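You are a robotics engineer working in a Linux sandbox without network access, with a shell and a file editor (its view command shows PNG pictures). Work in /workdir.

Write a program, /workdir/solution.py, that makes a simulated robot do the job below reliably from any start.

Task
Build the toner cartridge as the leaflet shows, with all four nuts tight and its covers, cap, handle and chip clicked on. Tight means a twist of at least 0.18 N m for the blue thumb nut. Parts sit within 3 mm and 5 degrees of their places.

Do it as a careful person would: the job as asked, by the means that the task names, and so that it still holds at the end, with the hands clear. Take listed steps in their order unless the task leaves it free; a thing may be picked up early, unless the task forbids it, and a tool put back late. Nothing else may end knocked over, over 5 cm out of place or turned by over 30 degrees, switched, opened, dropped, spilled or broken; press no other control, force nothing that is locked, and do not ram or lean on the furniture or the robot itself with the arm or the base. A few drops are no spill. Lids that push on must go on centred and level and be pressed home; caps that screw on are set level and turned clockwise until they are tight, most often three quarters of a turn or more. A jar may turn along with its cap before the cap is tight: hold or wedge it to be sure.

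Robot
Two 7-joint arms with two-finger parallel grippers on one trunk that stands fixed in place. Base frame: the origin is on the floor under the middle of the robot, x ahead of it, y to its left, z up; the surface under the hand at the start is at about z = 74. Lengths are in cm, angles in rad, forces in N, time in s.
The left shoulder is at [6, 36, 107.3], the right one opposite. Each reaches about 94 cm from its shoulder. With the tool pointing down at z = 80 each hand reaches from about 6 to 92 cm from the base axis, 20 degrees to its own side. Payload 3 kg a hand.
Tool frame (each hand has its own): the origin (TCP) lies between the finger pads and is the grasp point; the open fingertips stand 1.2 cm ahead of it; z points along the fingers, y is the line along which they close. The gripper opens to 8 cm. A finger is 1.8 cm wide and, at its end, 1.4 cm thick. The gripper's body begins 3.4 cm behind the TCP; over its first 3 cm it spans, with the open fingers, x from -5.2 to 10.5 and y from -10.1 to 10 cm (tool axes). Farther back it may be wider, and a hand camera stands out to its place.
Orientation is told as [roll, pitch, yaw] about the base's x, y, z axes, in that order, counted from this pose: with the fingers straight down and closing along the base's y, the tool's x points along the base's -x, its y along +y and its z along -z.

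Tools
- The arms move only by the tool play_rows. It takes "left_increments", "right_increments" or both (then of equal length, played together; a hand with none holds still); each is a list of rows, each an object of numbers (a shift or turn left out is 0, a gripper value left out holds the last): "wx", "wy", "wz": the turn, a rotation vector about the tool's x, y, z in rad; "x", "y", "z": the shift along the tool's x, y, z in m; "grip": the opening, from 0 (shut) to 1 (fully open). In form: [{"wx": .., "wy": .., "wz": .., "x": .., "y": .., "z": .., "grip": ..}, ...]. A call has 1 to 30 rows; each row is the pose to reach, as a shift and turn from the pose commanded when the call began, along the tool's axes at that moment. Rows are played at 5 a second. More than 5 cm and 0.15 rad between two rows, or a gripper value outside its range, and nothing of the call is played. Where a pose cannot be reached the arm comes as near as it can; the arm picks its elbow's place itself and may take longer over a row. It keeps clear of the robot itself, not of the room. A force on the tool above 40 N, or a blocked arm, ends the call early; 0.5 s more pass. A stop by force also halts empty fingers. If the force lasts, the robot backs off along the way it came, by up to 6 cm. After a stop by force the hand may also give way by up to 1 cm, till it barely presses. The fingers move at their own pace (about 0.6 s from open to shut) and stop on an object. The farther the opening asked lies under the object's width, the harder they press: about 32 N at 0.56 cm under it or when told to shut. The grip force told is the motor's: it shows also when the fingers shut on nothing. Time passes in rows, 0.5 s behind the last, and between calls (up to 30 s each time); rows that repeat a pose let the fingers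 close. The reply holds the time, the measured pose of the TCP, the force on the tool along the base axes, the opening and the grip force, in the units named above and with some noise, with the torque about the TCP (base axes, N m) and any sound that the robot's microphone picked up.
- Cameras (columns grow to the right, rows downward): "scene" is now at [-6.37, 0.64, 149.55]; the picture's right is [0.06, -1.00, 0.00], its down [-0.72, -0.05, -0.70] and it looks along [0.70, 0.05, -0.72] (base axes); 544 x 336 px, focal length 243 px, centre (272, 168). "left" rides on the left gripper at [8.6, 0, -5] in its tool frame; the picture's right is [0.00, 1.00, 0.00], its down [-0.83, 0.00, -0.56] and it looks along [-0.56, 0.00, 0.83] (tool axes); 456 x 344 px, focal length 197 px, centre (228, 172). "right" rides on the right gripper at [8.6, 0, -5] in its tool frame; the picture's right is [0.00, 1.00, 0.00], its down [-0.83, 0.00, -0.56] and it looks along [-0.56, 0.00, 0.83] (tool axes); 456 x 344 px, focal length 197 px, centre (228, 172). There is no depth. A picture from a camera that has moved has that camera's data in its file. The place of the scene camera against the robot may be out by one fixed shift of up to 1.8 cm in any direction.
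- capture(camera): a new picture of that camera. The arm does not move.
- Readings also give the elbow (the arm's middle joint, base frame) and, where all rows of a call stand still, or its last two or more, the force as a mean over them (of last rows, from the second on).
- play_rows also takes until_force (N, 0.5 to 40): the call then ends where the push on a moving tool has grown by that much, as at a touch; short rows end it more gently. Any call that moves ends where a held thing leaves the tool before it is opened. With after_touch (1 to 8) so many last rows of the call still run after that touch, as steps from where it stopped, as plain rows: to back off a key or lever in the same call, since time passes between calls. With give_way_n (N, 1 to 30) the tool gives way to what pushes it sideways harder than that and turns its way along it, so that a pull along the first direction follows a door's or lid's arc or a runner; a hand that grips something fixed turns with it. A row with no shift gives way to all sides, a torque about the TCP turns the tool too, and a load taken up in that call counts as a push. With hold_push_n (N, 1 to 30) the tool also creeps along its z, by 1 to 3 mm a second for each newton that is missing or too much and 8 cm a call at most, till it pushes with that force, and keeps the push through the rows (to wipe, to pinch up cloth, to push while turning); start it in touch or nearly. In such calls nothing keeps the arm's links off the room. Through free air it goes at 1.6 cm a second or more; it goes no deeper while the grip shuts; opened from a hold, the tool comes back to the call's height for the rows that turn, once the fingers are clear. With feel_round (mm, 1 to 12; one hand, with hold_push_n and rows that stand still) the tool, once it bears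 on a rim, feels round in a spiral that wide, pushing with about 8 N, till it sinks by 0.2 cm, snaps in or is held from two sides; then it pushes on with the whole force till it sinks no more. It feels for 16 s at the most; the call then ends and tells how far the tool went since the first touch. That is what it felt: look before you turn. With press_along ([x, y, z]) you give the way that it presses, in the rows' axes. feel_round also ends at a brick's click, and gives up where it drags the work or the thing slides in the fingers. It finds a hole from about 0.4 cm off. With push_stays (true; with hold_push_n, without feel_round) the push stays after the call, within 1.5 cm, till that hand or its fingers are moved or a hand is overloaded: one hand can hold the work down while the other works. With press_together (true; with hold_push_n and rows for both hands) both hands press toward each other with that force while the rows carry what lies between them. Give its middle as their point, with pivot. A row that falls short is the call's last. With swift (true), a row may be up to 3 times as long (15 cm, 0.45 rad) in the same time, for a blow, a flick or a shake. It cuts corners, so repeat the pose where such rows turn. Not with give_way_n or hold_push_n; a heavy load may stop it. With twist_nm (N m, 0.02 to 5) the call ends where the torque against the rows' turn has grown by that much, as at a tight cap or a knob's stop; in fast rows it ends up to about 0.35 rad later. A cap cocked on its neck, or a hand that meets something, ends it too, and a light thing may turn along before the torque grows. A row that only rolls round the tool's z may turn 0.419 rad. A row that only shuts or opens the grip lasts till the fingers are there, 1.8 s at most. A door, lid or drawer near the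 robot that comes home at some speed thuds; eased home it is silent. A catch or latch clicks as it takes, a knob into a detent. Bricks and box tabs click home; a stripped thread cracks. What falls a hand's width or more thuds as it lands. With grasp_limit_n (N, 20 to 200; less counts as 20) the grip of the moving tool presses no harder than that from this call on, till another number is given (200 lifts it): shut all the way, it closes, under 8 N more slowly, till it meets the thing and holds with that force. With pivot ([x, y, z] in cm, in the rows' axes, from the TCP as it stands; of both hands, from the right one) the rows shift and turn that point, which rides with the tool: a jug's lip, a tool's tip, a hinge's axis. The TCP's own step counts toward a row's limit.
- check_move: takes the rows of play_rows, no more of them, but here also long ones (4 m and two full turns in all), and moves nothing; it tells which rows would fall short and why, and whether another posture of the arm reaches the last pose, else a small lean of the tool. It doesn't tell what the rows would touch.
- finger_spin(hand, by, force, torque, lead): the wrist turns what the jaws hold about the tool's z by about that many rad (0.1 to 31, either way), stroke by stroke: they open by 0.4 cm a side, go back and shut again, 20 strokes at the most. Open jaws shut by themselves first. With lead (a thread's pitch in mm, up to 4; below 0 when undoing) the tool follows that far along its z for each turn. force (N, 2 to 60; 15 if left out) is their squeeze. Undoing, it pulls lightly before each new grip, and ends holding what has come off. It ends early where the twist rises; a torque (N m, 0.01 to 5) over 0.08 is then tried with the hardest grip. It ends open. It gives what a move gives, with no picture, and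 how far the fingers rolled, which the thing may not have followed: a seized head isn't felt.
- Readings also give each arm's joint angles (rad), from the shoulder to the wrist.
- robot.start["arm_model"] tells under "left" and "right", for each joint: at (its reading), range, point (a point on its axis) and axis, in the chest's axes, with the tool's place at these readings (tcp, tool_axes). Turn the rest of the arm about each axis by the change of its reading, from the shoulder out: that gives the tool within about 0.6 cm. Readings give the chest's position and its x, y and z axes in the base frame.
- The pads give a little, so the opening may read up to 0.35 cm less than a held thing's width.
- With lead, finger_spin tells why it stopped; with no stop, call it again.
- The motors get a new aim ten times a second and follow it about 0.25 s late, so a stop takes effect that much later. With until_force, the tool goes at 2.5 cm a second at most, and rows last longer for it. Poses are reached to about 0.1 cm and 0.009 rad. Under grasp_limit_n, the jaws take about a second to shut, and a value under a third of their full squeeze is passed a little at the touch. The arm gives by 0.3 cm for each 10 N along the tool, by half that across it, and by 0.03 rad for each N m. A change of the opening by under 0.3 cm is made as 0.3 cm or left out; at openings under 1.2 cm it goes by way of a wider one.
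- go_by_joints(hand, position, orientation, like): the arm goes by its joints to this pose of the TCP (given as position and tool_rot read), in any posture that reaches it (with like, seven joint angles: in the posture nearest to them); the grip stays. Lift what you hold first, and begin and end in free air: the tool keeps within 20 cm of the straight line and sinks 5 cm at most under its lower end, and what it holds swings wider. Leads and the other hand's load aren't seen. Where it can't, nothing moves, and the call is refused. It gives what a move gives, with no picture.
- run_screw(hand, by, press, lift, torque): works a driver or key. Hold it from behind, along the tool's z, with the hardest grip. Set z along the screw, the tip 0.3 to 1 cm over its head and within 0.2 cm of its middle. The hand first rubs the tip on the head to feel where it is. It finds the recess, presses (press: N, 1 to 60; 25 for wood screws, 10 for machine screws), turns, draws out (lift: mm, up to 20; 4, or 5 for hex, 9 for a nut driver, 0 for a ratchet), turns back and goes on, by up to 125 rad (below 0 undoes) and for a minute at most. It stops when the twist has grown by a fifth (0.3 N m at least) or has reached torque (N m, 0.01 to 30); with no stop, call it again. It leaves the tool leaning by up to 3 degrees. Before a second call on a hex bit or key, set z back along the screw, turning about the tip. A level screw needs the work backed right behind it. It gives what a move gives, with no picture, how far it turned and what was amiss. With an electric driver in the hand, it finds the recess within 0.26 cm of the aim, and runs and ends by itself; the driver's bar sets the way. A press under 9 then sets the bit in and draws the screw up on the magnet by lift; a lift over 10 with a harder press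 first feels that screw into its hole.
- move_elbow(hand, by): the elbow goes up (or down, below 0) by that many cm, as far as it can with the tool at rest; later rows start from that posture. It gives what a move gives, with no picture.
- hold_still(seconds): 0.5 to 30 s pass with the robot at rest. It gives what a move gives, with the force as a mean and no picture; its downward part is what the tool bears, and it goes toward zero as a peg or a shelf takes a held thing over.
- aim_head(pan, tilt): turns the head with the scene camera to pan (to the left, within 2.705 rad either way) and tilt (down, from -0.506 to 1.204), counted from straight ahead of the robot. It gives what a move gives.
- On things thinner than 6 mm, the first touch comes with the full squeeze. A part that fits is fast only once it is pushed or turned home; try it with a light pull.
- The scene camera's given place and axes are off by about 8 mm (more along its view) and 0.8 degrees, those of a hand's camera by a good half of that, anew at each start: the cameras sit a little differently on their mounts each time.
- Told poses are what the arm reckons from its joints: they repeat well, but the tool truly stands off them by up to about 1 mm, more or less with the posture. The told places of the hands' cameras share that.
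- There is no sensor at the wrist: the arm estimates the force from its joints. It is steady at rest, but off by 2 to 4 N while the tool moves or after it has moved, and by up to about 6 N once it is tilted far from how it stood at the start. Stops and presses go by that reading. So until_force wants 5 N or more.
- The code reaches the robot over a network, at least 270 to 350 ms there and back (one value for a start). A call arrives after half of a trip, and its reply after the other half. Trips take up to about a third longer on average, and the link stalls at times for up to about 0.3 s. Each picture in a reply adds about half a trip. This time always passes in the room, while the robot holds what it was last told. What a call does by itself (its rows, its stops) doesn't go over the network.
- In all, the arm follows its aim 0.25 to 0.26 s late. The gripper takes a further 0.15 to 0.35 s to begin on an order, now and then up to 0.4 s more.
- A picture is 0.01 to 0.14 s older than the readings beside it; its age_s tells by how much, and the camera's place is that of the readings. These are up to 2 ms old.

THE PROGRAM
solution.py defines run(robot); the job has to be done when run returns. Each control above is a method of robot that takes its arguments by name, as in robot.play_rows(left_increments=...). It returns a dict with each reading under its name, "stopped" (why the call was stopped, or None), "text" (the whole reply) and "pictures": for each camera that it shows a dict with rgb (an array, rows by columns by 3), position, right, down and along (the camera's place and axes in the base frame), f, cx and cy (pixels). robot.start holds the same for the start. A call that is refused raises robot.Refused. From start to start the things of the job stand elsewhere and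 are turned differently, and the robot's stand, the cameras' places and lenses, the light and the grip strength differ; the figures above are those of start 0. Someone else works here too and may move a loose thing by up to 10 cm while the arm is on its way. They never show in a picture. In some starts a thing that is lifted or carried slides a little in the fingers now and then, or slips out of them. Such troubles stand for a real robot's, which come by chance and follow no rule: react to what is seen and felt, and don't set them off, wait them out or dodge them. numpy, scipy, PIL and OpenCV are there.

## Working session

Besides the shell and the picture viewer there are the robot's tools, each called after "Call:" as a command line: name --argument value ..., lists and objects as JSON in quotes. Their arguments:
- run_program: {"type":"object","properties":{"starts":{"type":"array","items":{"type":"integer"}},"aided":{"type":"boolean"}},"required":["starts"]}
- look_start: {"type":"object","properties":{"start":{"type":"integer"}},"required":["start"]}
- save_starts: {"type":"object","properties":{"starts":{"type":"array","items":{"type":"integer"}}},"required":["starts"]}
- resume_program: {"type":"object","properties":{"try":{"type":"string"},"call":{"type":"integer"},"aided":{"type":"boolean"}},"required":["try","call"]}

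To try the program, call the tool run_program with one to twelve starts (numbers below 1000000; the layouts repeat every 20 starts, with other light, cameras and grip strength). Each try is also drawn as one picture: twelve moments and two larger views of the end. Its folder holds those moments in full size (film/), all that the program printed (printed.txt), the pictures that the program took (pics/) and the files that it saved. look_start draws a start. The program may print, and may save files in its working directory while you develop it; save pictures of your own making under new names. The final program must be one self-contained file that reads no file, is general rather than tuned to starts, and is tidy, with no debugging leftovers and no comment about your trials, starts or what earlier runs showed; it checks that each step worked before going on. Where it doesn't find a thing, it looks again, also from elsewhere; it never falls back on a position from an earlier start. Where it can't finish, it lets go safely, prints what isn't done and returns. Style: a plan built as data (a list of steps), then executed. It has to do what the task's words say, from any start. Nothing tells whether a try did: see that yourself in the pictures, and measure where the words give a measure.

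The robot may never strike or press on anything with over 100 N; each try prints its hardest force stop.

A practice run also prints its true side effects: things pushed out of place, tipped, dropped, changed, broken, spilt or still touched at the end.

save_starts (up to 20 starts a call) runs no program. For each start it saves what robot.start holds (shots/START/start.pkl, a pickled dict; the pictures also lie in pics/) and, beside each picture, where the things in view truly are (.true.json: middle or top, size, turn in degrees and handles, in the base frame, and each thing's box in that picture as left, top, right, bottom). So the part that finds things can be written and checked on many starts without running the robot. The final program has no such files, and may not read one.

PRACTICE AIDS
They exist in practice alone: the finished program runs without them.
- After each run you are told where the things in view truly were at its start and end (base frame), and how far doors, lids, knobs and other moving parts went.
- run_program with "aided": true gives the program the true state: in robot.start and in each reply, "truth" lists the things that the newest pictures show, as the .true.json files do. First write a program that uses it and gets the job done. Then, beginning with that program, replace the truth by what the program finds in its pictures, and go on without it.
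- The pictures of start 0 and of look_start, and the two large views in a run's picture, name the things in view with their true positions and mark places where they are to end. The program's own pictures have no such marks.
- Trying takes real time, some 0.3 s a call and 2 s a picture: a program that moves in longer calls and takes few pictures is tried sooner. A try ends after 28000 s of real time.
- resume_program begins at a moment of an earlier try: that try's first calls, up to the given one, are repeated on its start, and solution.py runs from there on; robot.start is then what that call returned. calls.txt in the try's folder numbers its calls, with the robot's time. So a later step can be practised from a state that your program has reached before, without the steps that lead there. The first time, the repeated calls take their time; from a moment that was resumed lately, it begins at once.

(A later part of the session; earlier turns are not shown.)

View /workdir/v/e1.png

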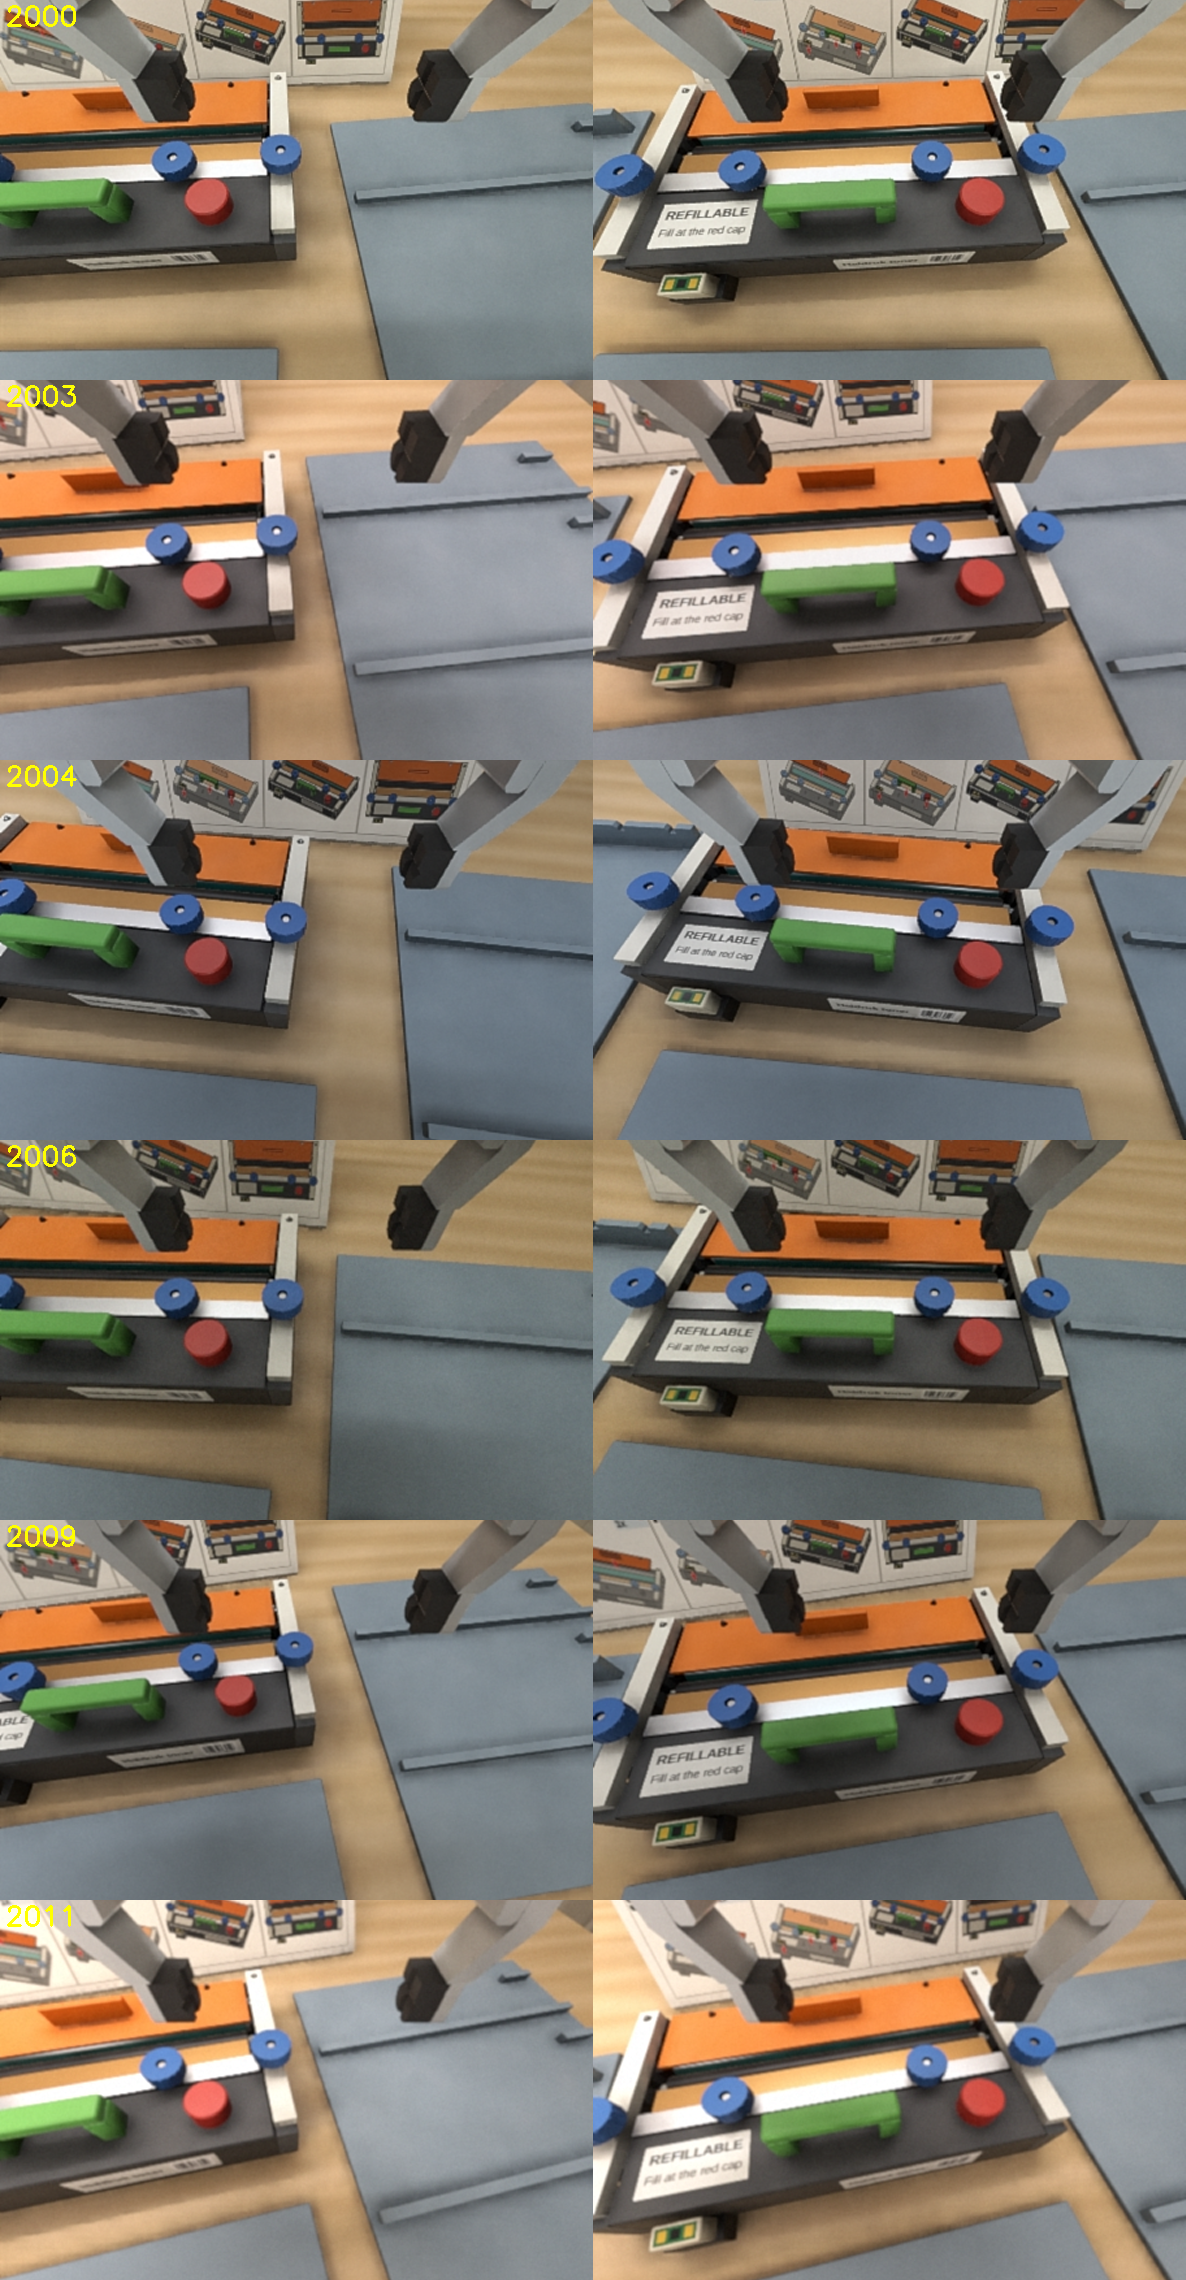

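```bash
cd /workdir && grep -n "def survey" -A75 solution.py && grep -n "def look_round" -A60 solution.py; head -20 runs/037_start2000/calls.txt
```

```text
1771:def survey(world):
1772-    """Looks round, and again from other places while several parts are missing. The rest is sought when needed."""
1773-    mounts = [arm.mount for arm in world.arms]
1774-    for aside in (0, -6, 6):
1775-        world.left.mount, world.right.mount = mounts
1776-        look_round(world, aside)
1777-        if len(world.loose) >= sum(map(len, LOADS.values())) - 2:
1778-            return
1779-
1780-
1781-# ---------------------------------------------------------------- taking, setting down, pressing
1782-
1783-ATTEMPTS, PATIENCE = 12, 240
1784-
1785-
1786-def in_slots(name):
1787-    """The pose of a roller that is home in its slots, in the housing's frame."""
1788-    x, bottom = SLOTS[name]
1789-    return flat(x, 0, bottom + 0.3, -HALF)
1790-
1791-
1792-def lie_in_slots(world, pictures, part):
1793-    """The likeliest way for a roller to lie in its slots: home, or with either collar up on an end wall."""
1794-    home, play = in_slots(part.name), KINDS[part.name].play(0.1, 0.005)
1795-    rise = END_WALL + 0.15 - home[2, 3]
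1796-    frames = [home @ shift(0.25 * end, 0, abs(end) * rise / 2) @ spin(-Y * end * rise / 26) for end in (-1, 0, 1)]
1797-    return best_of(judged(pictures, part.shape, world.housing.frame @ f, play, world.others(part)) for f in frames)
1798-
1799-
1800-def examine(world, arm, part, yaw):
1801-    """Looks closely at a part from two places, and at what is near it; returns whether it is seen.
1802-
1803-    A part at about the height at which it would rest in the rack or on a plate is taken to rest there.
1804-    """
1805-    small = KINDS[part.name].small
1806-    world.park(world.partner(arm))
1807-    distance, pitch = (16, 0.1) if small else (20, 0.4)
1808-    pictures = [world.view(arm, part.centre, distance, yaw, pitch, offset) for offset in (-5.5, 5.5)]
1809-    if part is not world.housing and math.dist(part.centre, world.housing.centre) < 17:
1810-        world.refind(pictures, world.housing)
1811-    seen = world.refind(pictures, part)
1812-    if part.name in SLOTS and alike(part.frame, world.housing.frame @ in_slots(part.name), 2.5, 2 * math.pi):
1813-        seen |= world.adopt(part, lie_in_slots(world, pictures, part), part.merit - 0.15 if seen else SEEN - 0.05)
1814-    for other in world.loose:
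1815-        if other is not part and other.name not in SLOTS and math.dist(other.centre, part.centre) < 16:
1816-            world.follow(pictures, other)
1817-    above_notch, above_plate = part.centre[2] - TABLE - NOTCH, part.shape.lowest(part.frame) - TABLE - PLATE
1818-    if part.name in SLOTS and abs(above_notch) < 0.5 and math.dist(part.centre, world.standing["rack"].centre) < 13:
1819-        part.frame = shift(z=-above_notch) @ part.frame
1820-    elif small and abs(above_plate) < 0.2:
1821-        part.frame = shift(z=-above_plate) @ part.frame
1822-    return seen
1823-
1824-
1825-def take(world, part, move):
1826-    """Closes the fingers on the part."""
1827-    arm, tool = move.arm, move.tool()
1828-    world.travel(arm, tool @ shift(z=-2.5), move.grip.to_take)
1829-    arm.settle(tool @ shift(z=-2.5))
1830-    if arm.feel(tool, 0.5, 8) and not alike(arm.tool, tool, 0.3, 0.05):
1831-        arm.back_off(4)
1832-        arm.shunned.append(tool)
1833-        raise Trouble(f"the fingers met something on their way to the {part.name}")
1834-    arm.shut()
1835-    if abs(arm.opening + 0.1 - move.grip.width) > 0.35:
1836-        arm.open(move.grip.to_take)
1837-        arm.back_off()
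1838-        raise Trouble(f"the fingers did not close on the {part.name}")
1839-    missed_by = twist(inverse(arm.tool) @ tool) * [1, 0, 1, 0, 1, 0]
1840-    arm.held, arm.move, arm.in_hand = part, move, untwist(missed_by) @ inverse(move.grip.frame)
1841-    part.frame = arm.tool @ arm.in_hand
1842-
1843-
1844-def let_go(arm):
1845-    arm.open(arm.move.grip.to_leave)
1846-    arm.back_off()
1738:def look_round(world, aside):
1739-    """Finds the housing, the plates and the parts on them."""
1740-    left, right = world.arms
1741-    wide = [world.view(arm, (68, y, TABLE), 37, 0, 0.4, aside) for arm, y in ((right, -16), (left, 27))]
1742-    world.standing, world.loose = {}, []
1743-    for name in STANDING:
1744-        body = unplaced(name)
1745-        found = [world.spot([picture], body, WORK_AREA, [KINDS[name].level]) for picture in 3 * wide]
1746-        if not world.adopt(body, best_of(found), 0.8):
1747-            world.search(body)
1748-        world.standing[name] = body
1749-    housing, rack, mat, tray = world.standing.values()
1750-    middle, pads = (housing.centre + mat.centre) / 2, pads_shape(8.0)
1751-    views = {left: [wide[1], world.view(left, rack.centre, 28, 0.7, 0.4)],
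1752-             right: [wide[0], world.view(right, middle, 28, 1.1, 0.4), world.view(right, tray.centre, 28, -0.7, 0.4)]}
1753-    views[left].append(world.view(left, middle, 28, -1.1, 0.4))
1754-    for arm, pictures in views.items():
1755-        calibrate(world, arm, pictures, world.plates, (14, 10, 7, 5, 3))
1756-        find_pads(arm, pictures, pads)
1757-        calibrate(world, arm, pictures, [], (3, 2, 2), pads)
1758-        world.refind(pictures, housing)
1759-        calibrate(world, arm, pictures, world.bodies, (5, 3, 2, 1.5), pads)
1760-    showing = {"rack": views[left][:2], "tray": views[right][::2], "mat": views[right][:2] + views[left][::2]}
1761-    known, world.standing["leaflet"] = world.bodies, find_leaflet(world, showing["mat"])
1762-    for plate, names in LOADS.items():
1763-        for name in names:
1764-            find_part(world, showing[plate], name, world.standing[plate])
1765-    if sum(apply(inverse(tray.frame), part.centre)[1] for part in world.loose if part.name == "bar") > 0:
1766-        tray.frame = tray.frame @ ABOUT_FACE
1767-    for arm, pictures in views.items():
1768-        calibrate(world, arm, pictures, known + world.loose, (2, 1.5), pads)
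1769-
1770-
1771-def survey(world):
1772-    """Looks round, and again from other places while several parts are missing. The rest is sought when needed."""
1773-    mounts = [arm.mount for arm in world.arms]
1774-    for aside in (0, -6, 6):
1775-        world.left.mount, world.right.mount = mounts
1776-        look_round(world, aside)
1777-        if len(world.loose) >= sum(map(len, LOADS.values())) - 2:
1778-            return
1779-
1780-
1781-# ---------------------------------------------------------------- taking, setting down, pressing
1782-
1783-ATTEMPTS, PATIENCE = 12, 240
1784-
1785-
1786-def in_slots(name):
1787-    """The pose of a roller that is home in its slots, in the housing's frame."""
1788-    x, bottom = SLOTS[name]
1789-    return flat(x, 0, bottom + 0.3, -HALF)
1790-
1791-
1792-def lie_in_slots(world, pictures, part):
1793-    """The likeliest way for a roller to lie in its slots: home, or with either collar up on an end wall."""
1794-    home, play = in_slots(part.name), KINDS[part.name].play(0.1, 0.005)
1795-    rise = END_WALL + 0.15 - home[2, 3]
1796-    frames = [home @ shift(0.25 * end, 0, abs(end) * rise / 2) @ spin(-Y * end * rise / 26) for end in (-1, 0, 1)]
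1797-    return best_of(judged(pictures, part.shape, world.housing.frame @ f, play, world.others(part)) for f in frames)
1798-
1 1.5 s play_rows
2 1.8 s capture
3 4.0 s play_rows
4 4.3 s capture
5 17.2 s play_rows
6 17.5 s capture
7 20.9 s play_rows
8 21.2 s capture
9 25.9 s play_rows
10 26.2 s capture
11 31.1 s play_rows
12 31.4 s capture
13 64.1 s play_rows
14 67.6 s play_rows
15 67.8 s capture
16 69.8 s play_rows
17 70.1 s capture
18 72.7 s play_rows
19 73.8 s play_rows
20 75.7 s play_rows
```

View /workdir/v/e2.png

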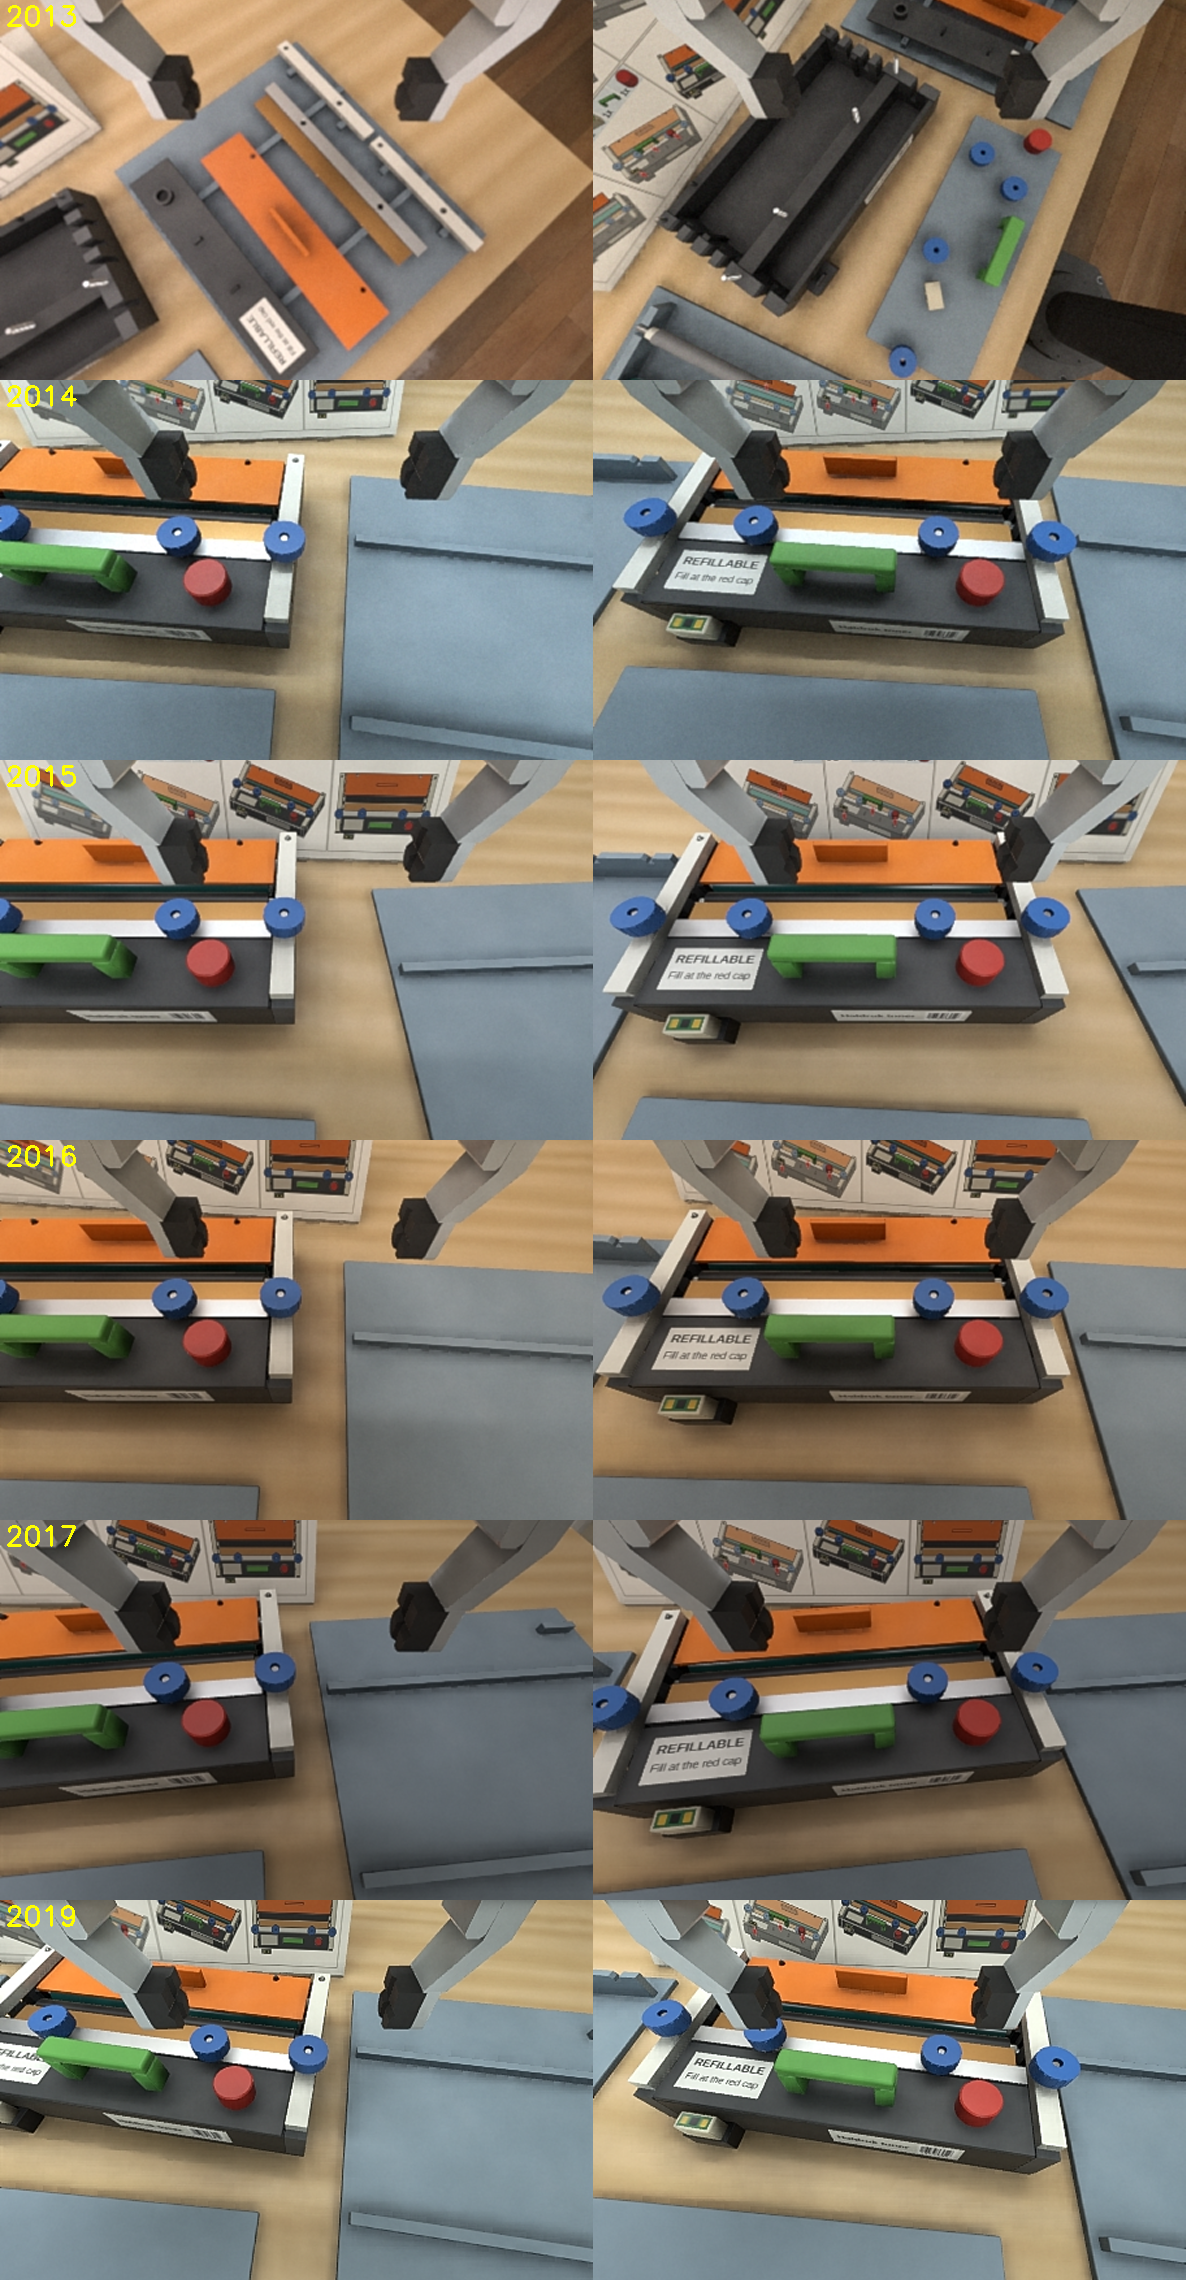

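```bash
cd /workdir && cat off.py; echo ------; cat dry.py | head -120; echo ------; cat runs/037_start2013/pics/015_left.json; ls shots | head -50; free -m; nproc
```

```text
# offline access to old runs (017-019) with the camera re-derived from the tool
from dev import *
import json
from PIL import Image
exec(open('/workdir/dbg.py').read().split('def _pics')[0].split('def _r(')[1].join(['def _r(','']))
_NM=dict(housing='housing',auger='auger',supply='supply',developer='developer',charge='charge',drum='imaging',bar='bearing',lid='lid',metering='metering',guard='guard',nut='nut',cap='cap',chip='chip',handle='handle')
def terr(e,b):
    c=[np.array(q['centre']) for q in e['truth'] if _NM.get(b.name,'#') in q['name']]
    return min((b.centre-x for x in c),key=np.linalg.norm).round(2) if c else None
def rd(run): return run if os.path.isdir(run) else sorted(glob.glob(f"/workdir/runs/{int(run.split('_')[0]):03d}_start{run.split('_')[1]}*"))[0]
@functools.lru_cache(None)
def events(run): return load(rd(run)+'/events.pkl')
@functools.lru_cache(None)
def picmap(run):
    c=[int(l.split()[0]) for l in open(rd(run)+'/calls.txt') if 'capture' in l]
    f=sorted((x[:-4] for x in glob.glob(rd(run)+'/pics/*.png')),key=lambda x:int(os.path.basename(x).split('_')[0]))
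    return dict(zip(c[::-1],f[::-1]))
def told(f):
    d=json.load(open(f+'.json'));return pose(d['position'],Rotation.from_matrix(np.stack([d['right'],d['down'],d['along']],1)).as_matrix())
@functools.lru_cache(None)
def tools(run):
    """call -> (hand, tool at capture); hand -> told mount"""
    J=load(rd(run)+'/joints.pkl');out={};M={}
    for h in('left','right'):
        L=[]
        for c,f in picmap(run).items():
            if not f.endswith(h): continue
            j=[x for x in J if x[0]<c and x[1]==h]
            if j: L.append((c,told(f),pose(j[-1][3],Rotation.from_euler('xyz',j[-1][4]).as_matrix())@DOWNWARD))
        R=Rotation.from_matrix([t[:3,:3].T@c[:3,:3] for _,c,t in L]).mean().as_matrix()
        A=np.concatenate([np.c_[c[:3,:3]@R.T,np.eye(3)] for _,c,t in L]);b=np.concatenate([c[:3,3]-t[:3,3] for _,c,t in L]);w=np.ones(len(b))
        for _ in range(5):
            x=np.linalg.solve(A.T@(A*w[:,None])+np.diag([0,0,0,.01,.01,.01]),A.T@(w*b));w=1/(1+((b-A@x)/.03)**2)
        M[h]=pose(x[:3],R)
        for c,cam,t in L: out[c]=(h,shift(*-x[3:])@cam@inverse(M[h]))
    return out,M
def data(run,c):
    f=picmap(run)[c];d=json.load(open(f+'.json'));d['rgb']=np.array(Image.open(f+'.png').convert('RGB'));return d
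class FR:
    def __init__(s): s.start=load('/workdir/shots/0/start.pkl')
def world_of(snap):
    w=World(FR());_restore(w,snap)
    for a,q in zip(w.arms,snap['arms']):
        a.news[a.name+'_position']=q['tool'][:3,3];a.news[a.name+'_tool_rot']=Rotation.from_matrix(q['tool'][:3,:3]@np.diag([-1.,1,-1])).as_euler('xyz');a.news[a.name+'_opening']=q['opening']
    return w
RUNS=['19_21','19_243','19_25','19_27','19_28','19_29']
CAL19=load('/workdir/v/cal19.pkl')
def picture(run,q):
    T,M=tools(run);h,t=T[q['call']]
    p=Picture(data(run,q['call']),t@CAL19[run,h],q['cast'],[(hand_shape(q['hands'][0][0],False),t),(hand_shape(q['hands'][1][0]),q['hands'][1][1])]);p.name=h;p.tool=t;return p
def event(run,i):
    e=events(run)[i];w=world_of(e['snap'])
    b=w.bodies[e['body']] if e['body'] is not None else Body(KINDS[e['name']].shape,e['before'],name=e['name'])
    return e,w,[picture(run,q) for q in e['pics']],b
------
# kinematic dry run on surveyed worlds
from dev import *
import dev, traceback
class Fake:
    class Refused(Exception): pass
    def __init__(s,n):
        s.start=load(f'shots/{n%20}/start.pkl');s.t=0;s.calls=0;s.looks=0;s.width=None
        s.st={k:v for k,v in s.start.items() if k.startswith(('left_','right_'))}
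    def play_rows(s,**k):
        h='left' if 'left_increments' in k else 'right';rows=k[h+'_increments'];T=toolpose(s.st,h);assert 1<=len(rows)<=30
        prev=np.zeros(6)
        for r in rows:
            v=np.array([r.get(q,0) for q in('x','y','z','wx','wy','wz')])
            d,a=apart(untwist(prev),untwist(v));roll=np.abs((v-prev)[3:5]).max()<1e-9
            if d>.05 or a>(.419 if roll else .15): raise s.Refused(f'row {d} {a}')
            s.t+=max(.2,d*100/2.5) if 'until_force' in k else .2;prev=v
            if 'grip' in r: s.st[h+'_opening']=r['grip']*8 if r['grip']>0 else (s.width or 0.1)-.1
        T=T@untwist(prev*np.repeat((100,1),3));s.st[h+'_position']=T[:3,3];s.st[h+'_tool_rot']=Rotation.from_matrix(T[:3,:3]@np.diag([-1.,1,-1])).as_euler('xyz')
        s.t+=.85;s.calls+=1
        return dict(s.st,stopped=None)
    def finger_spin(s,**k): s.t+=8;s.st[k['hand']+'_opening']=3.3;return dict(s.st,stopped='torque asked for',text='')
def dry(n,verbose=False):
    r=Fake(n);w=World(r)
    for name,f in load(f'v/world{n}.pkl'):
        b=Body(leaflet_shape() if name=='leaflet' else KINDS[name].shape,f,name=name)
        if name in STANDING+('leaflet',): w.standing[name]=b
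        else: w.loose.append(b)
    def look(arm): r.looks+=1;r.t+=.6
    w.look=look;w.refind=lambda p,b:True;w.check_hold=lambda p,a,**k:None;w.track=lambda p,b:True
    G=dev.__dict__;T,L,S,R=G0['take'],G0['let_go'],G0['screw_down'],G0['route'];note=[]
    def take(w,p,m):
        r.width=m.grip.width;T(w,p,m);t=m.tool();e=m.tool(len(m.frames)-1)
        note.append(f"{m.arm.name[0]}{'>' if m.seated is not None else '~'} c{m.cost:.2f} w{m.grip.width} lean{math.pi-slant(t):.2f}/{math.pi-slant(e):.2f}")
    def let_go(a):
        p=a.held;L(a);r.width=None
        if KINDS[p.name].small and a.move.seated is None:
            k=KINDS[p.name];c=p.centre
            if slant(p.frame)<.4: p.frame=flat(c[0],c[1],TABLE+PLATE,heading(p.frame))
    def sd(*a):
        r.width=2.6;x=S(*a);r.width=None;note.append(a[1].name[0]+(' held' if w.partner(a[1]).pressing else ' NOHOLD'));return x
    def hos(w,a,s): w.mounted[s]=0;w.assemble();return 0
    def route(*a):
        t=time.process_time();x=R(*a);cpu[0]+=time.process_time()-t;return x
    cpu=[0]
    G.update(take=take,let_go=let_go,screw_down=sd,push=lambda a:True,height_on_stud=hos,route=route)
    t00=time.process_time()
    for _,title,sk,a in PLAN[1:]:
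        t=r.t;note.clear();c=time.process_time()
        try: sk(w,*a)
        except Trouble as e: print(n,title,'FAILED',e,note);continue
        if verbose or len(note)>1 or 'NOHOLD' in str(note): print(n,f'{title}: {r.t-t:.0f}s cpu {time.process_time()-c:.1f}',note)
    print(n,'total',round(r.t),'calls',r.calls,'looks',r.looks,'cpu',round(time.process_time()-t00),'route',round(cpu[0]))
G0=dict(dev.__dict__)
if __name__=='__main__':
    for i,n in enumerate(sys.argv[1:]): dry(int(n),i==0)
------
{"position": [61.23, 9.1, 102.57], "right": [0.8907, 0.4545, -0.0005], "down": [0.4455, -0.8729, 0.1989], "along": [0.0899, -0.1774, -0.9801], "f": 196.6, "cx": 228.0, "cy": 172.0, "age_s": 0.039}0
1
10
103
11
12
123
13
14
143
15
16
163
17
18
183
19
2
203
223
23
243
263
283
3
303
323
4
43
5
6
63
7
8
83
9
               total        used        free      shared  buff/cache   available
Mem:            3984         406        3442          13         371        3577
Swap:              0           0           0
2
```

```bash
cd /workdir && sed -n 1,30p solution.py && sed -n 1400,1770p solution.py
```

```text
"""Builds the toner cartridge of the leaflet with two arms.

Every thing is known by its shape and colours and is found in the pictures of the hand cameras.
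PLAN, at the end, lists the steps. Lengths are in cm, angles in rad; a pose is a 4 x 4 matrix.
"""
import contextlib
import functools
import itertools
import math
from dataclasses import dataclass
from typing import Callable, NamedTuple

import cv2
import numpy as np
from scipy import ndimage
from scipy.spatial import cKDTree
from scipy.spatial.transform import Rotation

# ---------------------------------------------------------------- poses

X, Y, Z = np.eye(3)
HALF = math.pi / 2
RANDOM = np.random.default_rng(0)


def unit(v):
    return v / np.maximum(np.linalg.norm(v, axis=-1, keepdims=True), 1e-9)


def wrap(angle):

    def holds(self, pictures, arm, slides, doubt):
        """The held part fitted about where it was, and at its best if it may have slid between the pads.

        doubt: how much better it has to fit for each cm of a slide. Also gives by how much the slide wins.
        """
        part, kind, closing = arm.held, KINDS[arm.held.name], np.abs(arm.in_hand[1, :3]) > 0.7
        others, pads = self.others(part), np.c_[grid([-0.6, 0, 0.6], [0], [-0.3, 0.3, 0.9]), np.ones(9)]

        def gripped(frames):
            points = (inverse(frames) @ arm.tool @ pads.T).transpose(0, 2, 1)[..., :3]
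            gaps = part.shape.distance(points.reshape(-1, 3)).reshape(len(frames), -1).min(1)
            return gaps < part.shape.distance(apply(inverse(arm.in_hand), pads[:, :3])).min().clip(0) + 0.3

        def play(slide, turn):
            return kind.play(np.where(closing, 0.02, slide), np.where(closing, turn, 0.004))

        def gain(body):
            return body.merit - kept.merit - doubt * kind.travel(body.frame, kept.frame)

        kept = judged(pictures, part.shape, part.frame, play(0.1, 0.015), others)
        found, frames = [kept], np.array([part.frame] * 16)
        for slide in slides:
            if best_of(found).merit < SURE or slide < 1:
                turn = min(slide / 3, 1.5 * slide / part.shape.radius)
                found += pick_out(pictures, part.shape, frames, play(slide, turn), others, gripped)
        best = max(found, key=gain)
        return kept, best, gain(best)

    def check_hold(self, picture, arm, slides=(0.4, 1.2), least=0.1, suspect=False):
        """Finds how the held part sits in the fingers.

        A slide has to win by the least gain. Unless it shows plainly, the other hand looks too.
        """
        part, other = arm.held, self.partner(arm)
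        kept, best, gain = self.holds([picture], arm, slides, 0.25)
        if suspect or (least < gain < PLAIN and KINDS[part.name].travel(best.frame, kept.frame) > 0.3):
            try:
                pictures = [picture, self.view(other, part.centre, 32, -0.9 * other.side, -0.45)]
                kept, best, gain = self.holds(pictures, arm, slides, 0.15 if suspect else 0.25)
            finally:
                self.park(other)
        if gain < least or not self.adopt(part, best, SEEN - 0.1):
            self.adopt(part, kept, SEEN - 0.3)
        if part.name in SLOTS:
            part.frame = part.frame @ shift(slid_along(picture, part))
        arm.in_hand = inverse(arm.tool) @ part.frame


# ---------------------------------------------------------------- choosing arm, grip and place

@dataclass(eq=False)
class Seat:
    """Where a part belongs, in the housing's frame, and how it gets there.

    stops: the heights above the seat at which it is lined up on its way down. release: the height
    at which it is let go or pressed. rest: the height at which it then stays. presses: points on
    the part where fingertips may press it home; only parts that click on have them. seek: how it
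    finds its place when it comes down on a rim.
    """
    name: str
    frame: np.ndarray
    stops: tuple
    release: float
    rest: float = 0.0
    presses: tuple = ()
    seek: Callable = None


@dataclass(eq=False)
class Station:
    """The poses that a part may have at one end of a move, and what the hand has to mind there.

    facing: how much it matters that the hand's camera is on the robot's side.
    """
    frames: np.ndarray
    obstacles: Obstacles
    taking: bool = False
    floors: np.ndarray = TABLE
    steepest: float = 1.1
    costs: np.ndarray = 0.0
    facing: float = 0.0


@dataclass(eq=False)
class Move:
    """An arm, a grip, and the part's pose at each station; seated: the last in the housing's frame, if it is a seat."""
    arm: Arm
    grip: Grip
    frames: list
    cost: float
    seated: np.ndarray = None

    def tool(self, station=0):
        return self.frames[station] @ self.grip.frame


def crowding(gap):
    """What it costs to have so little room."""
    return np.where(gap > 0.04, 1.2 * np.clip(1 - gap / 0.5, 0, 1) ** 2 + 0.3 * np.clip(1 - gap / 1.5, 0, 1), np.inf)


def best_move(arm, grips, stations):
    """The cheapest move of one arm. Room is the slowest to reckon, so it is guessed until a choice hangs on it."""
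    strains, costs = [], []
    for station in stations:
        tools = station.frames[:, None] @ np.array([grip.frame for grip in grips])
        strain = (arm.strain(tools, station.steepest) + np.reshape(station.costs, (-1, 1))
                  + station.facing * (1 + tools[..., 0, 0]))
        guess = strain + 0.25 + crowding(hand_shape(3.0).lowest(tools) - np.reshape(station.floors, (-1, 1)))
        usable = np.isfinite(guess).any(0)
        grips = list(itertools.compress(grips, usable))
        strains, costs = ([table[:, usable] for table in tables] for tables in (strains + [strain], costs + [guess]))
        if not grips:
            return None
    totals = np.array([grip.cost for grip in grips]) + sum(cost.min(0) for cost in costs)
    checked, best = set(), None
    for _ in range(2000):
        g = totals.argmin()
        if totals[g] >= (best.cost if best else np.inf):
            break
        grip, rows = grips[g], [cost[:, g].argmin() for cost in costs]
        for end, (station, row) in enumerate(zip(stations, rows)):
            if (end, row, g) not in checked:
                checked.add((end, row, g))
                hand = hand_shape(round(grip.to_take if station.taking else grip.to_leave, 1))
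                gap = station.obstacles.gap(hand, station.frames[row] @ grip.frame)
                costs[end][row, g] = strains[end][row, g] + crowding(gap)
        total = grip.cost + sum(cost[row, g] for cost, row in zip(costs, rows))
        if total < (best.cost if best else np.inf):
            best = Move(arm, grip, [station.frames[row] for station, row in zip(stations, rows)], total)
        totals[g] = grip.cost + sum(cost[:, g].min() for cost in costs)
    return best


def choose(arms, grips, *stations):
    """The cheapest move of any of the arms; None if nothing will do."""
    if not all(len(station.frames) for station in stations):
        return None
    return min(filter(None, (best_move(arm, grips, stations) for arm in arms)), key=lambda m: m.cost, default=None)


def taking(world, part, frame):
    kind = KINDS[part.name]
    obstacles = Obstacles(world.others(part) + [(part.shape, frame)])
    return Station(kind.same_as(frame), obstacles, True, part.shape.lowest(frame) if kind.small else TABLE)


def leaving(world, part, frames, costs=0.0, steepest=1.1, facing=0.0):
    floors = part.shape.lowest(frames) - 0.1 if KINDS[part.name].small else TABLE
    return Station(frames, Obstacles(world.others(part)), False, floors, steepest, costs, facing)


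def seating(world, part, seat):
    kind = KINDS[part.name]
    frames = kind.same_as(world.housing.frame @ shift(z=seat.release) @ seat.frame)
    return leaving(world, part, frames, steepest=0.35 if kind.small else 0.65, facing=0.3)


def spots_on(plate, border):
    """Places all over a plate, in its frame."""
    return grid(*[spaced(border - size, size - border, 2.5) for size in plate.shape.corners.max(0)[:2]], [PLATE])


def small_berths(world, part, upright=True):
    """Poses in which a small part can be set down in order to be taken anew, and what each costs.

    It may be let go a little tilted, and falls upright; or it is laid with its top toward the
    robot, where there is room for the hand to lean that sets it up.
    """
    spots = np.concatenate([apply(plate.frame, spots_on(plate, 2)) for plate in world.plates])
    points = Obstacles(world.others(part)).points
    room = cKDTree(points[points[:, 2] > TABLE + PLATE + 0.45, :2]).query(spots[:, :2])[0] - part.shape.radius
    merit = np.minimum(room, 6) - 0.1 * np.linalg.norm(spots - part.centre, axis=1)
    chosen = []
    for spot in spots[room > 1.5][np.argsort(-merit[room > 1.5])]:
        if len(chosen) < 8 and all(math.dist(spot, other) > 5 for other in chosen):
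            chosen.append(spot)
    if upright:
        sways = [(X, 0.13), (X, 0.26), (X, KINDS[part.name].sway), (Y, 0.26)]
        tilts = [UPRIGHT] + [side * angle * axis for axis, angle in sways for side in (-1, 1)]
        turns = [(yaw, tilt, tilt) for yaw in np.arange(12) * math.pi / 6 for tilt in tilts]
    else:
        turns = [(yaw - side * HALF, X * (side * HALF + tilt), tilt)
                 for yaw in (-0.3, 0, 0.3) for side in (-1, 1) for tilt in np.arange(-4, 5) * math.pi / 24]
        turns += [(side * HALF, UPSIDE_DOWN, math.pi) for side in (-1, 1)]
    lying = np.array([flat(0, 0, 0.1, yaw) @ KINDS[part.name].lying(rest) for yaw, rest, _ in turns])
    frames = pose(np.reshape(chosen, (-1, 1, 3))) @ lying
    costs = [1.5 * np.linalg.norm(tilt) for *_, tilt in turns] + 0.15 * RANDOM.random(frames.shape[:2])
    return frames.reshape(-1, 4, 4), costs.ravel()


def relief(world, part):
    """A function that tells how high over the table things stand at given points; loose things count as towers."""
    def cells(points):
        return tuple(np.clip((points[..., i] - start) * 4, 0, 599).astype(int) for i, start in enumerate((30, -75)))

    heights = np.zeros((600, 600))
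    heights[:cells(np.array([TABLE_EDGE, 0]))[0]] = 50
    for body in world.bodies:
        if body is not part:
            points = apply(body.frame, np.r_[body.shape.skin[:, :3], body.shape.lines[:, :3]])
            np.maximum.at(heights, cells(points), 50 if body in world.loose else points[:, 2] - TABLE)
    heights = ndimage.grey_closing(heights, 5)
    return lambda points: heights[cells(points)]


def is_on_edge(part):
    """Whether a part is a bar on its narrow side."""
    return part.name == "bar" and abs(part.frame[2, 1]) > 0.7


def long_berths(world, part):
    """Poses in which a long part lies steady and clear of all else, and what each costs.

    A bar on its narrow side stays so, with room to be tipped over.
    """
    rest, room = (ON_SIDE * np.sign(part.frame[2, 1]), 2.0) if is_on_edge(part) else (UPRIGHT, 0.0)
    lying, height_at = KINDS[part.name].lying(rest), relief(world, part)
    length, width = apply(lying, part.shape.corners).max(0)[:2] + [0, room]
    sole = grid(spaced(-0.9 * length, 0.9 * length, 0.3), [-0.6 * width, 0.6 * width], [0])
    around = grid(spaced(-length - 1, length + 1, 0.4), spaced(-width - 1, width + 1, 0.4), [0])
    quarters = (sole[:, None, :2] * grid([-1, 1], [-1, 1]) > [0.3 * length, 0]).all(2)
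    spots, frames = pose(grid(np.arange(48, 80, 1.3), np.arange(-45, 50, 1.7), [0])), []
    for yaw in np.arange(12) * math.pi / 6:
        places = spots @ spin(Z * yaw)
        levels = height_at(apply_each(places, around)).max(1)
        steady = ((height_at(apply_each(places, sole)) > levels[:, None] - 0.08) @ quarters).all(1)
        places[:, 2, 3] = TABLE + levels + 0.1
        frames.append(places[steady & (levels < END_WALL)] @ lying)
    frames = RANDOM.permutation(np.concatenate(frames))[:2500]
    return frames, 0.01 * apart(frames, part.frame)[0] + 0.2 * np.abs(part.shape.lowest(frames) - TABLE - PLATE)


def berths(world, part):
    return small_berths(world, part) if KINDS[part.name].small else long_berths(world, part)


def onward(world, kind, frames, home):
    """For each pose of a part, the least that it would cost to bring it from there to its seat."""
    grips, costs = np.array([grip.frame for grip in kind.grips]), np.array([grip.cost for grip in kind.grips])
    return np.min([(arm.strain(frames[:, None] @ grips) + arm.strain(home.frames[:, None] @ grips, home.steepest).min(0)
                    + costs).min(1, initial=np.inf) for arm in world.arms], axis=0)


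def route(world, part, seat):
    """The next move of a part: to its seat if one hold will do, else to a berth from which it can go on."""
    kind, home, here = KINDS[part.name], seating(world, part, seat), taking(world, part, part.frame)
    direct = choose(world.arms, kind.grips, here, home)
    if direct:
        direct.seated = inverse(world.housing.frame) @ direct.frames[1]
        return direct
    frames, costs = berths(world, part)
    if is_on_edge(part):
        return move_away(world, part, frames, costs)
    if not kind.small:
        costs = costs + onward(world, kind, frames, home)
    for _ in range(8):
        move = choose(world.arms, kind.grips, here, leaving(world, part, frames, costs))
        if not move:
            break
        left = flat(*move.frames[1][:3, 3], heading(move.frames[1])) if kind.small else move.frames[1]
        if choose(world.arms, kind.grips, taking(world, part, shift(z=-0.1) @ left), home):
            return move
        other = ~alike(frames, move.frames[1], 1.5, 4 if kind.small else 1)
        frames, costs = frames[other], costs[other]
    return move_away(world, part, *small_berths(world, part, upright=False)) if kind.small else None


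def move_away(world, part, frames, costs):
    """The cheapest move of a part to one of these berths that is not where it lies already."""
    there = leaving(world, part, frames, costs + 9 * alike(frames, part.frame, 4, 0.6))
    return choose(world.arms, KINDS[part.name].grips, taking(world, part, part.frame), there)


# ---------------------------------------------------------------- the first look round

LOADS = {"rack": ("drum", "supply", "developer", "charge", "auger"),
         "tray": ("guard", "metering", "lid", "bar", "bar"),
         "mat": ("cap", "handle", "nut", "nut", "nut", "nut", "chip")}


def unplaced(name, near=(68, 0, TABLE)):
    return Body(KINDS[name].shape, pose(near), name=name)


def calibrate(world, arm, pictures, bodies, reaches, marks=None):
    """Finds how a hand's camera really sits, from its views of the bodies and of marks on its own fingers."""
    for body in bodies:
        body.play = 0.2 * world.leeway(body) * np.r_[1, 1, 1, np.abs(body.frame[2, :3]) + 1e-3]
        if body.name in STANDING:
            body.frame, body.play = levelled(body.frame), (1, 1, 0.2 if marks else 1e-4, 1e-4, 1e-4, 0.1)
    play = np.repeat((0.6, 0.01), 3) if bodies else (0.5, 0.5, 0.5, 1e-4, 1e-4, 0.01)
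    arm.mount = arm.mount @ fit(pictures, bodies, world.others(*bodies), reaches, play, marks)


def find_pads(arm, pictures, pads):
    """Shifts a hand's camera to where the pads' edges have dark on their inner side and light on the other."""
    picture, tool = pictures[0], pictures[0].hands[0][1]
    light = np.max([tints(each.rgb)[..., 2] for each in pictures], axis=0)
    points, _, normals = picture.traced(apply(tool, pads.lines[:, :3]), pads.lines[:, 3:] @ tool[:3, :3].T)
    offsets = grid(*[np.arange(-0.8, 0.81, 0.04)] * 2, np.arange(-0.4, 0.41, 0.1))
    pixels = picture.project(points - (offsets @ picture.camera[:3, :3].T)[:, None])
    contrast = picture.sample(pixels - 1.5 * normals, light) - picture.sample(pixels + 1.5 * normals, light)
    correction = pose(offsets[np.minimum(contrast, 0.8).sum(1).argmax()])
    arm.mount = arm.mount @ correction
    for picture in pictures:
        picture.camera = picture.camera @ correction


def find_leaflet(world, pictures):
    """The leaflet leans back behind the housing; its foot is where the table turns white."""
    x, y = world.housing.frame[:2, 3]
    xs = x + np.arange(8, 26, 0.2)
    points = grid(xs, y + np.arange(-10, 10, 0.5), [TABLE])
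    shown = np.array([p.shows(points, world.others()) for p in pictures])
    white = np.array([p.sample(p.project(points), p.evidence(0.7)[..., PAINTS.index("white")]) for p in pictures])
    counts, whites = (values.sum(0).reshape(len(xs), -1).sum(1) for values in (shown, shown * white))
    foot = xs[np.cumsum(0.2 * counts - whites).argmax()]
    return Body(leaflet_shape(), shift(foot, y, TABLE) @ spin(Y * math.pi / 6), name="leaflet")


def find_part(world, pictures, name, plate):
    """Finds a part on or beside its plate. A roller is likeliest to lie right across the rack."""
    body, kind, found = unplaced(name), KINDS[name], []
    if kind.round_axis == 0:
        frames = plate.frame @ pose(grid([0], np.arange(-12, 12, 0.1), [NOTCH]))
        frames = frames[world.vacancy(body)(frames)]
        best = frames[rating(pictures, body.shape, frames).argmax()]
        found = [judged(pictures, body.shape, best, kind.play(0.1, 0.01), world.others())]
    if not world.adopt(body, best_of(found), 0.9):
        offsets = apply(inverse(plate.frame), np.c_[WORK_AREA, np.full(len(WORK_AREA), TABLE)])[:, :2]
        spots = WORK_AREA[(np.abs(offsets) < plate.shape.corners.max(0)[:2] + 5).all(1)]
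        if not world.adopt(body, world.spot(pictures, body, spots, [kind.level])):
            return
    world.loose.append(body)


def look_round(world, aside):
    """Finds the housing, the plates and the parts on them."""
    left, right = world.arms
    wide = [world.view(arm, (68, y, TABLE), 37, 0, 0.4, aside) for arm, y in ((right, -16), (left, 27))]
    world.standing, world.loose = {}, []
    for name in STANDING:
        body = unplaced(name)
        found = [world.spot([picture], body, WORK_AREA, [KINDS[name].level]) for picture in 3 * wide]
        if not world.adopt(body, best_of(found), 0.8):
            world.search(body)
        world.standing[name] = body
    housing, rack, mat, tray = world.standing.values()
    middle, pads = (housing.centre + mat.centre) / 2, pads_shape(8.0)
    views = {left: [wide[1], world.view(left, rack.centre, 28, 0.7, 0.4)],
             right: [wide[0], world.view(right, middle, 28, 1.1, 0.4), world.view(right, tray.centre, 28, -0.7, 0.4)]}
    views[left].append(world.view(left, middle, 28, -1.1, 0.4))
    for arm, pictures in views.items():
        calibrate(world, arm, pictures, world.plates, (14, 10, 7, 5, 3))
        find_pads(arm, pictures, pads)
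        calibrate(world, arm, pictures, [], (3, 2, 2), pads)
        world.refind(pictures, housing)
        calibrate(world, arm, pictures, world.bodies, (5, 3, 2, 1.5), pads)
    showing = {"rack": views[left][:2], "tray": views[right][::2], "mat": views[right][:2] + views[left][::2]}
    known, world.standing["leaflet"] = world.bodies, find_leaflet(world, showing["mat"])
    for plate, names in LOADS.items():
        for name in names:
            find_part(world, showing[plate], name, world.standing[plate])
    if sum(apply(inverse(tray.frame), part.centre)[1] for part in world.loose if part.name == "bar") > 0:
        tray.frame = tray.frame @ ABOUT_FACE
    for arm, pictures in views.items():
        calibrate(world, arm, pictures, known + world.loose, (2, 1.5), pads)
```

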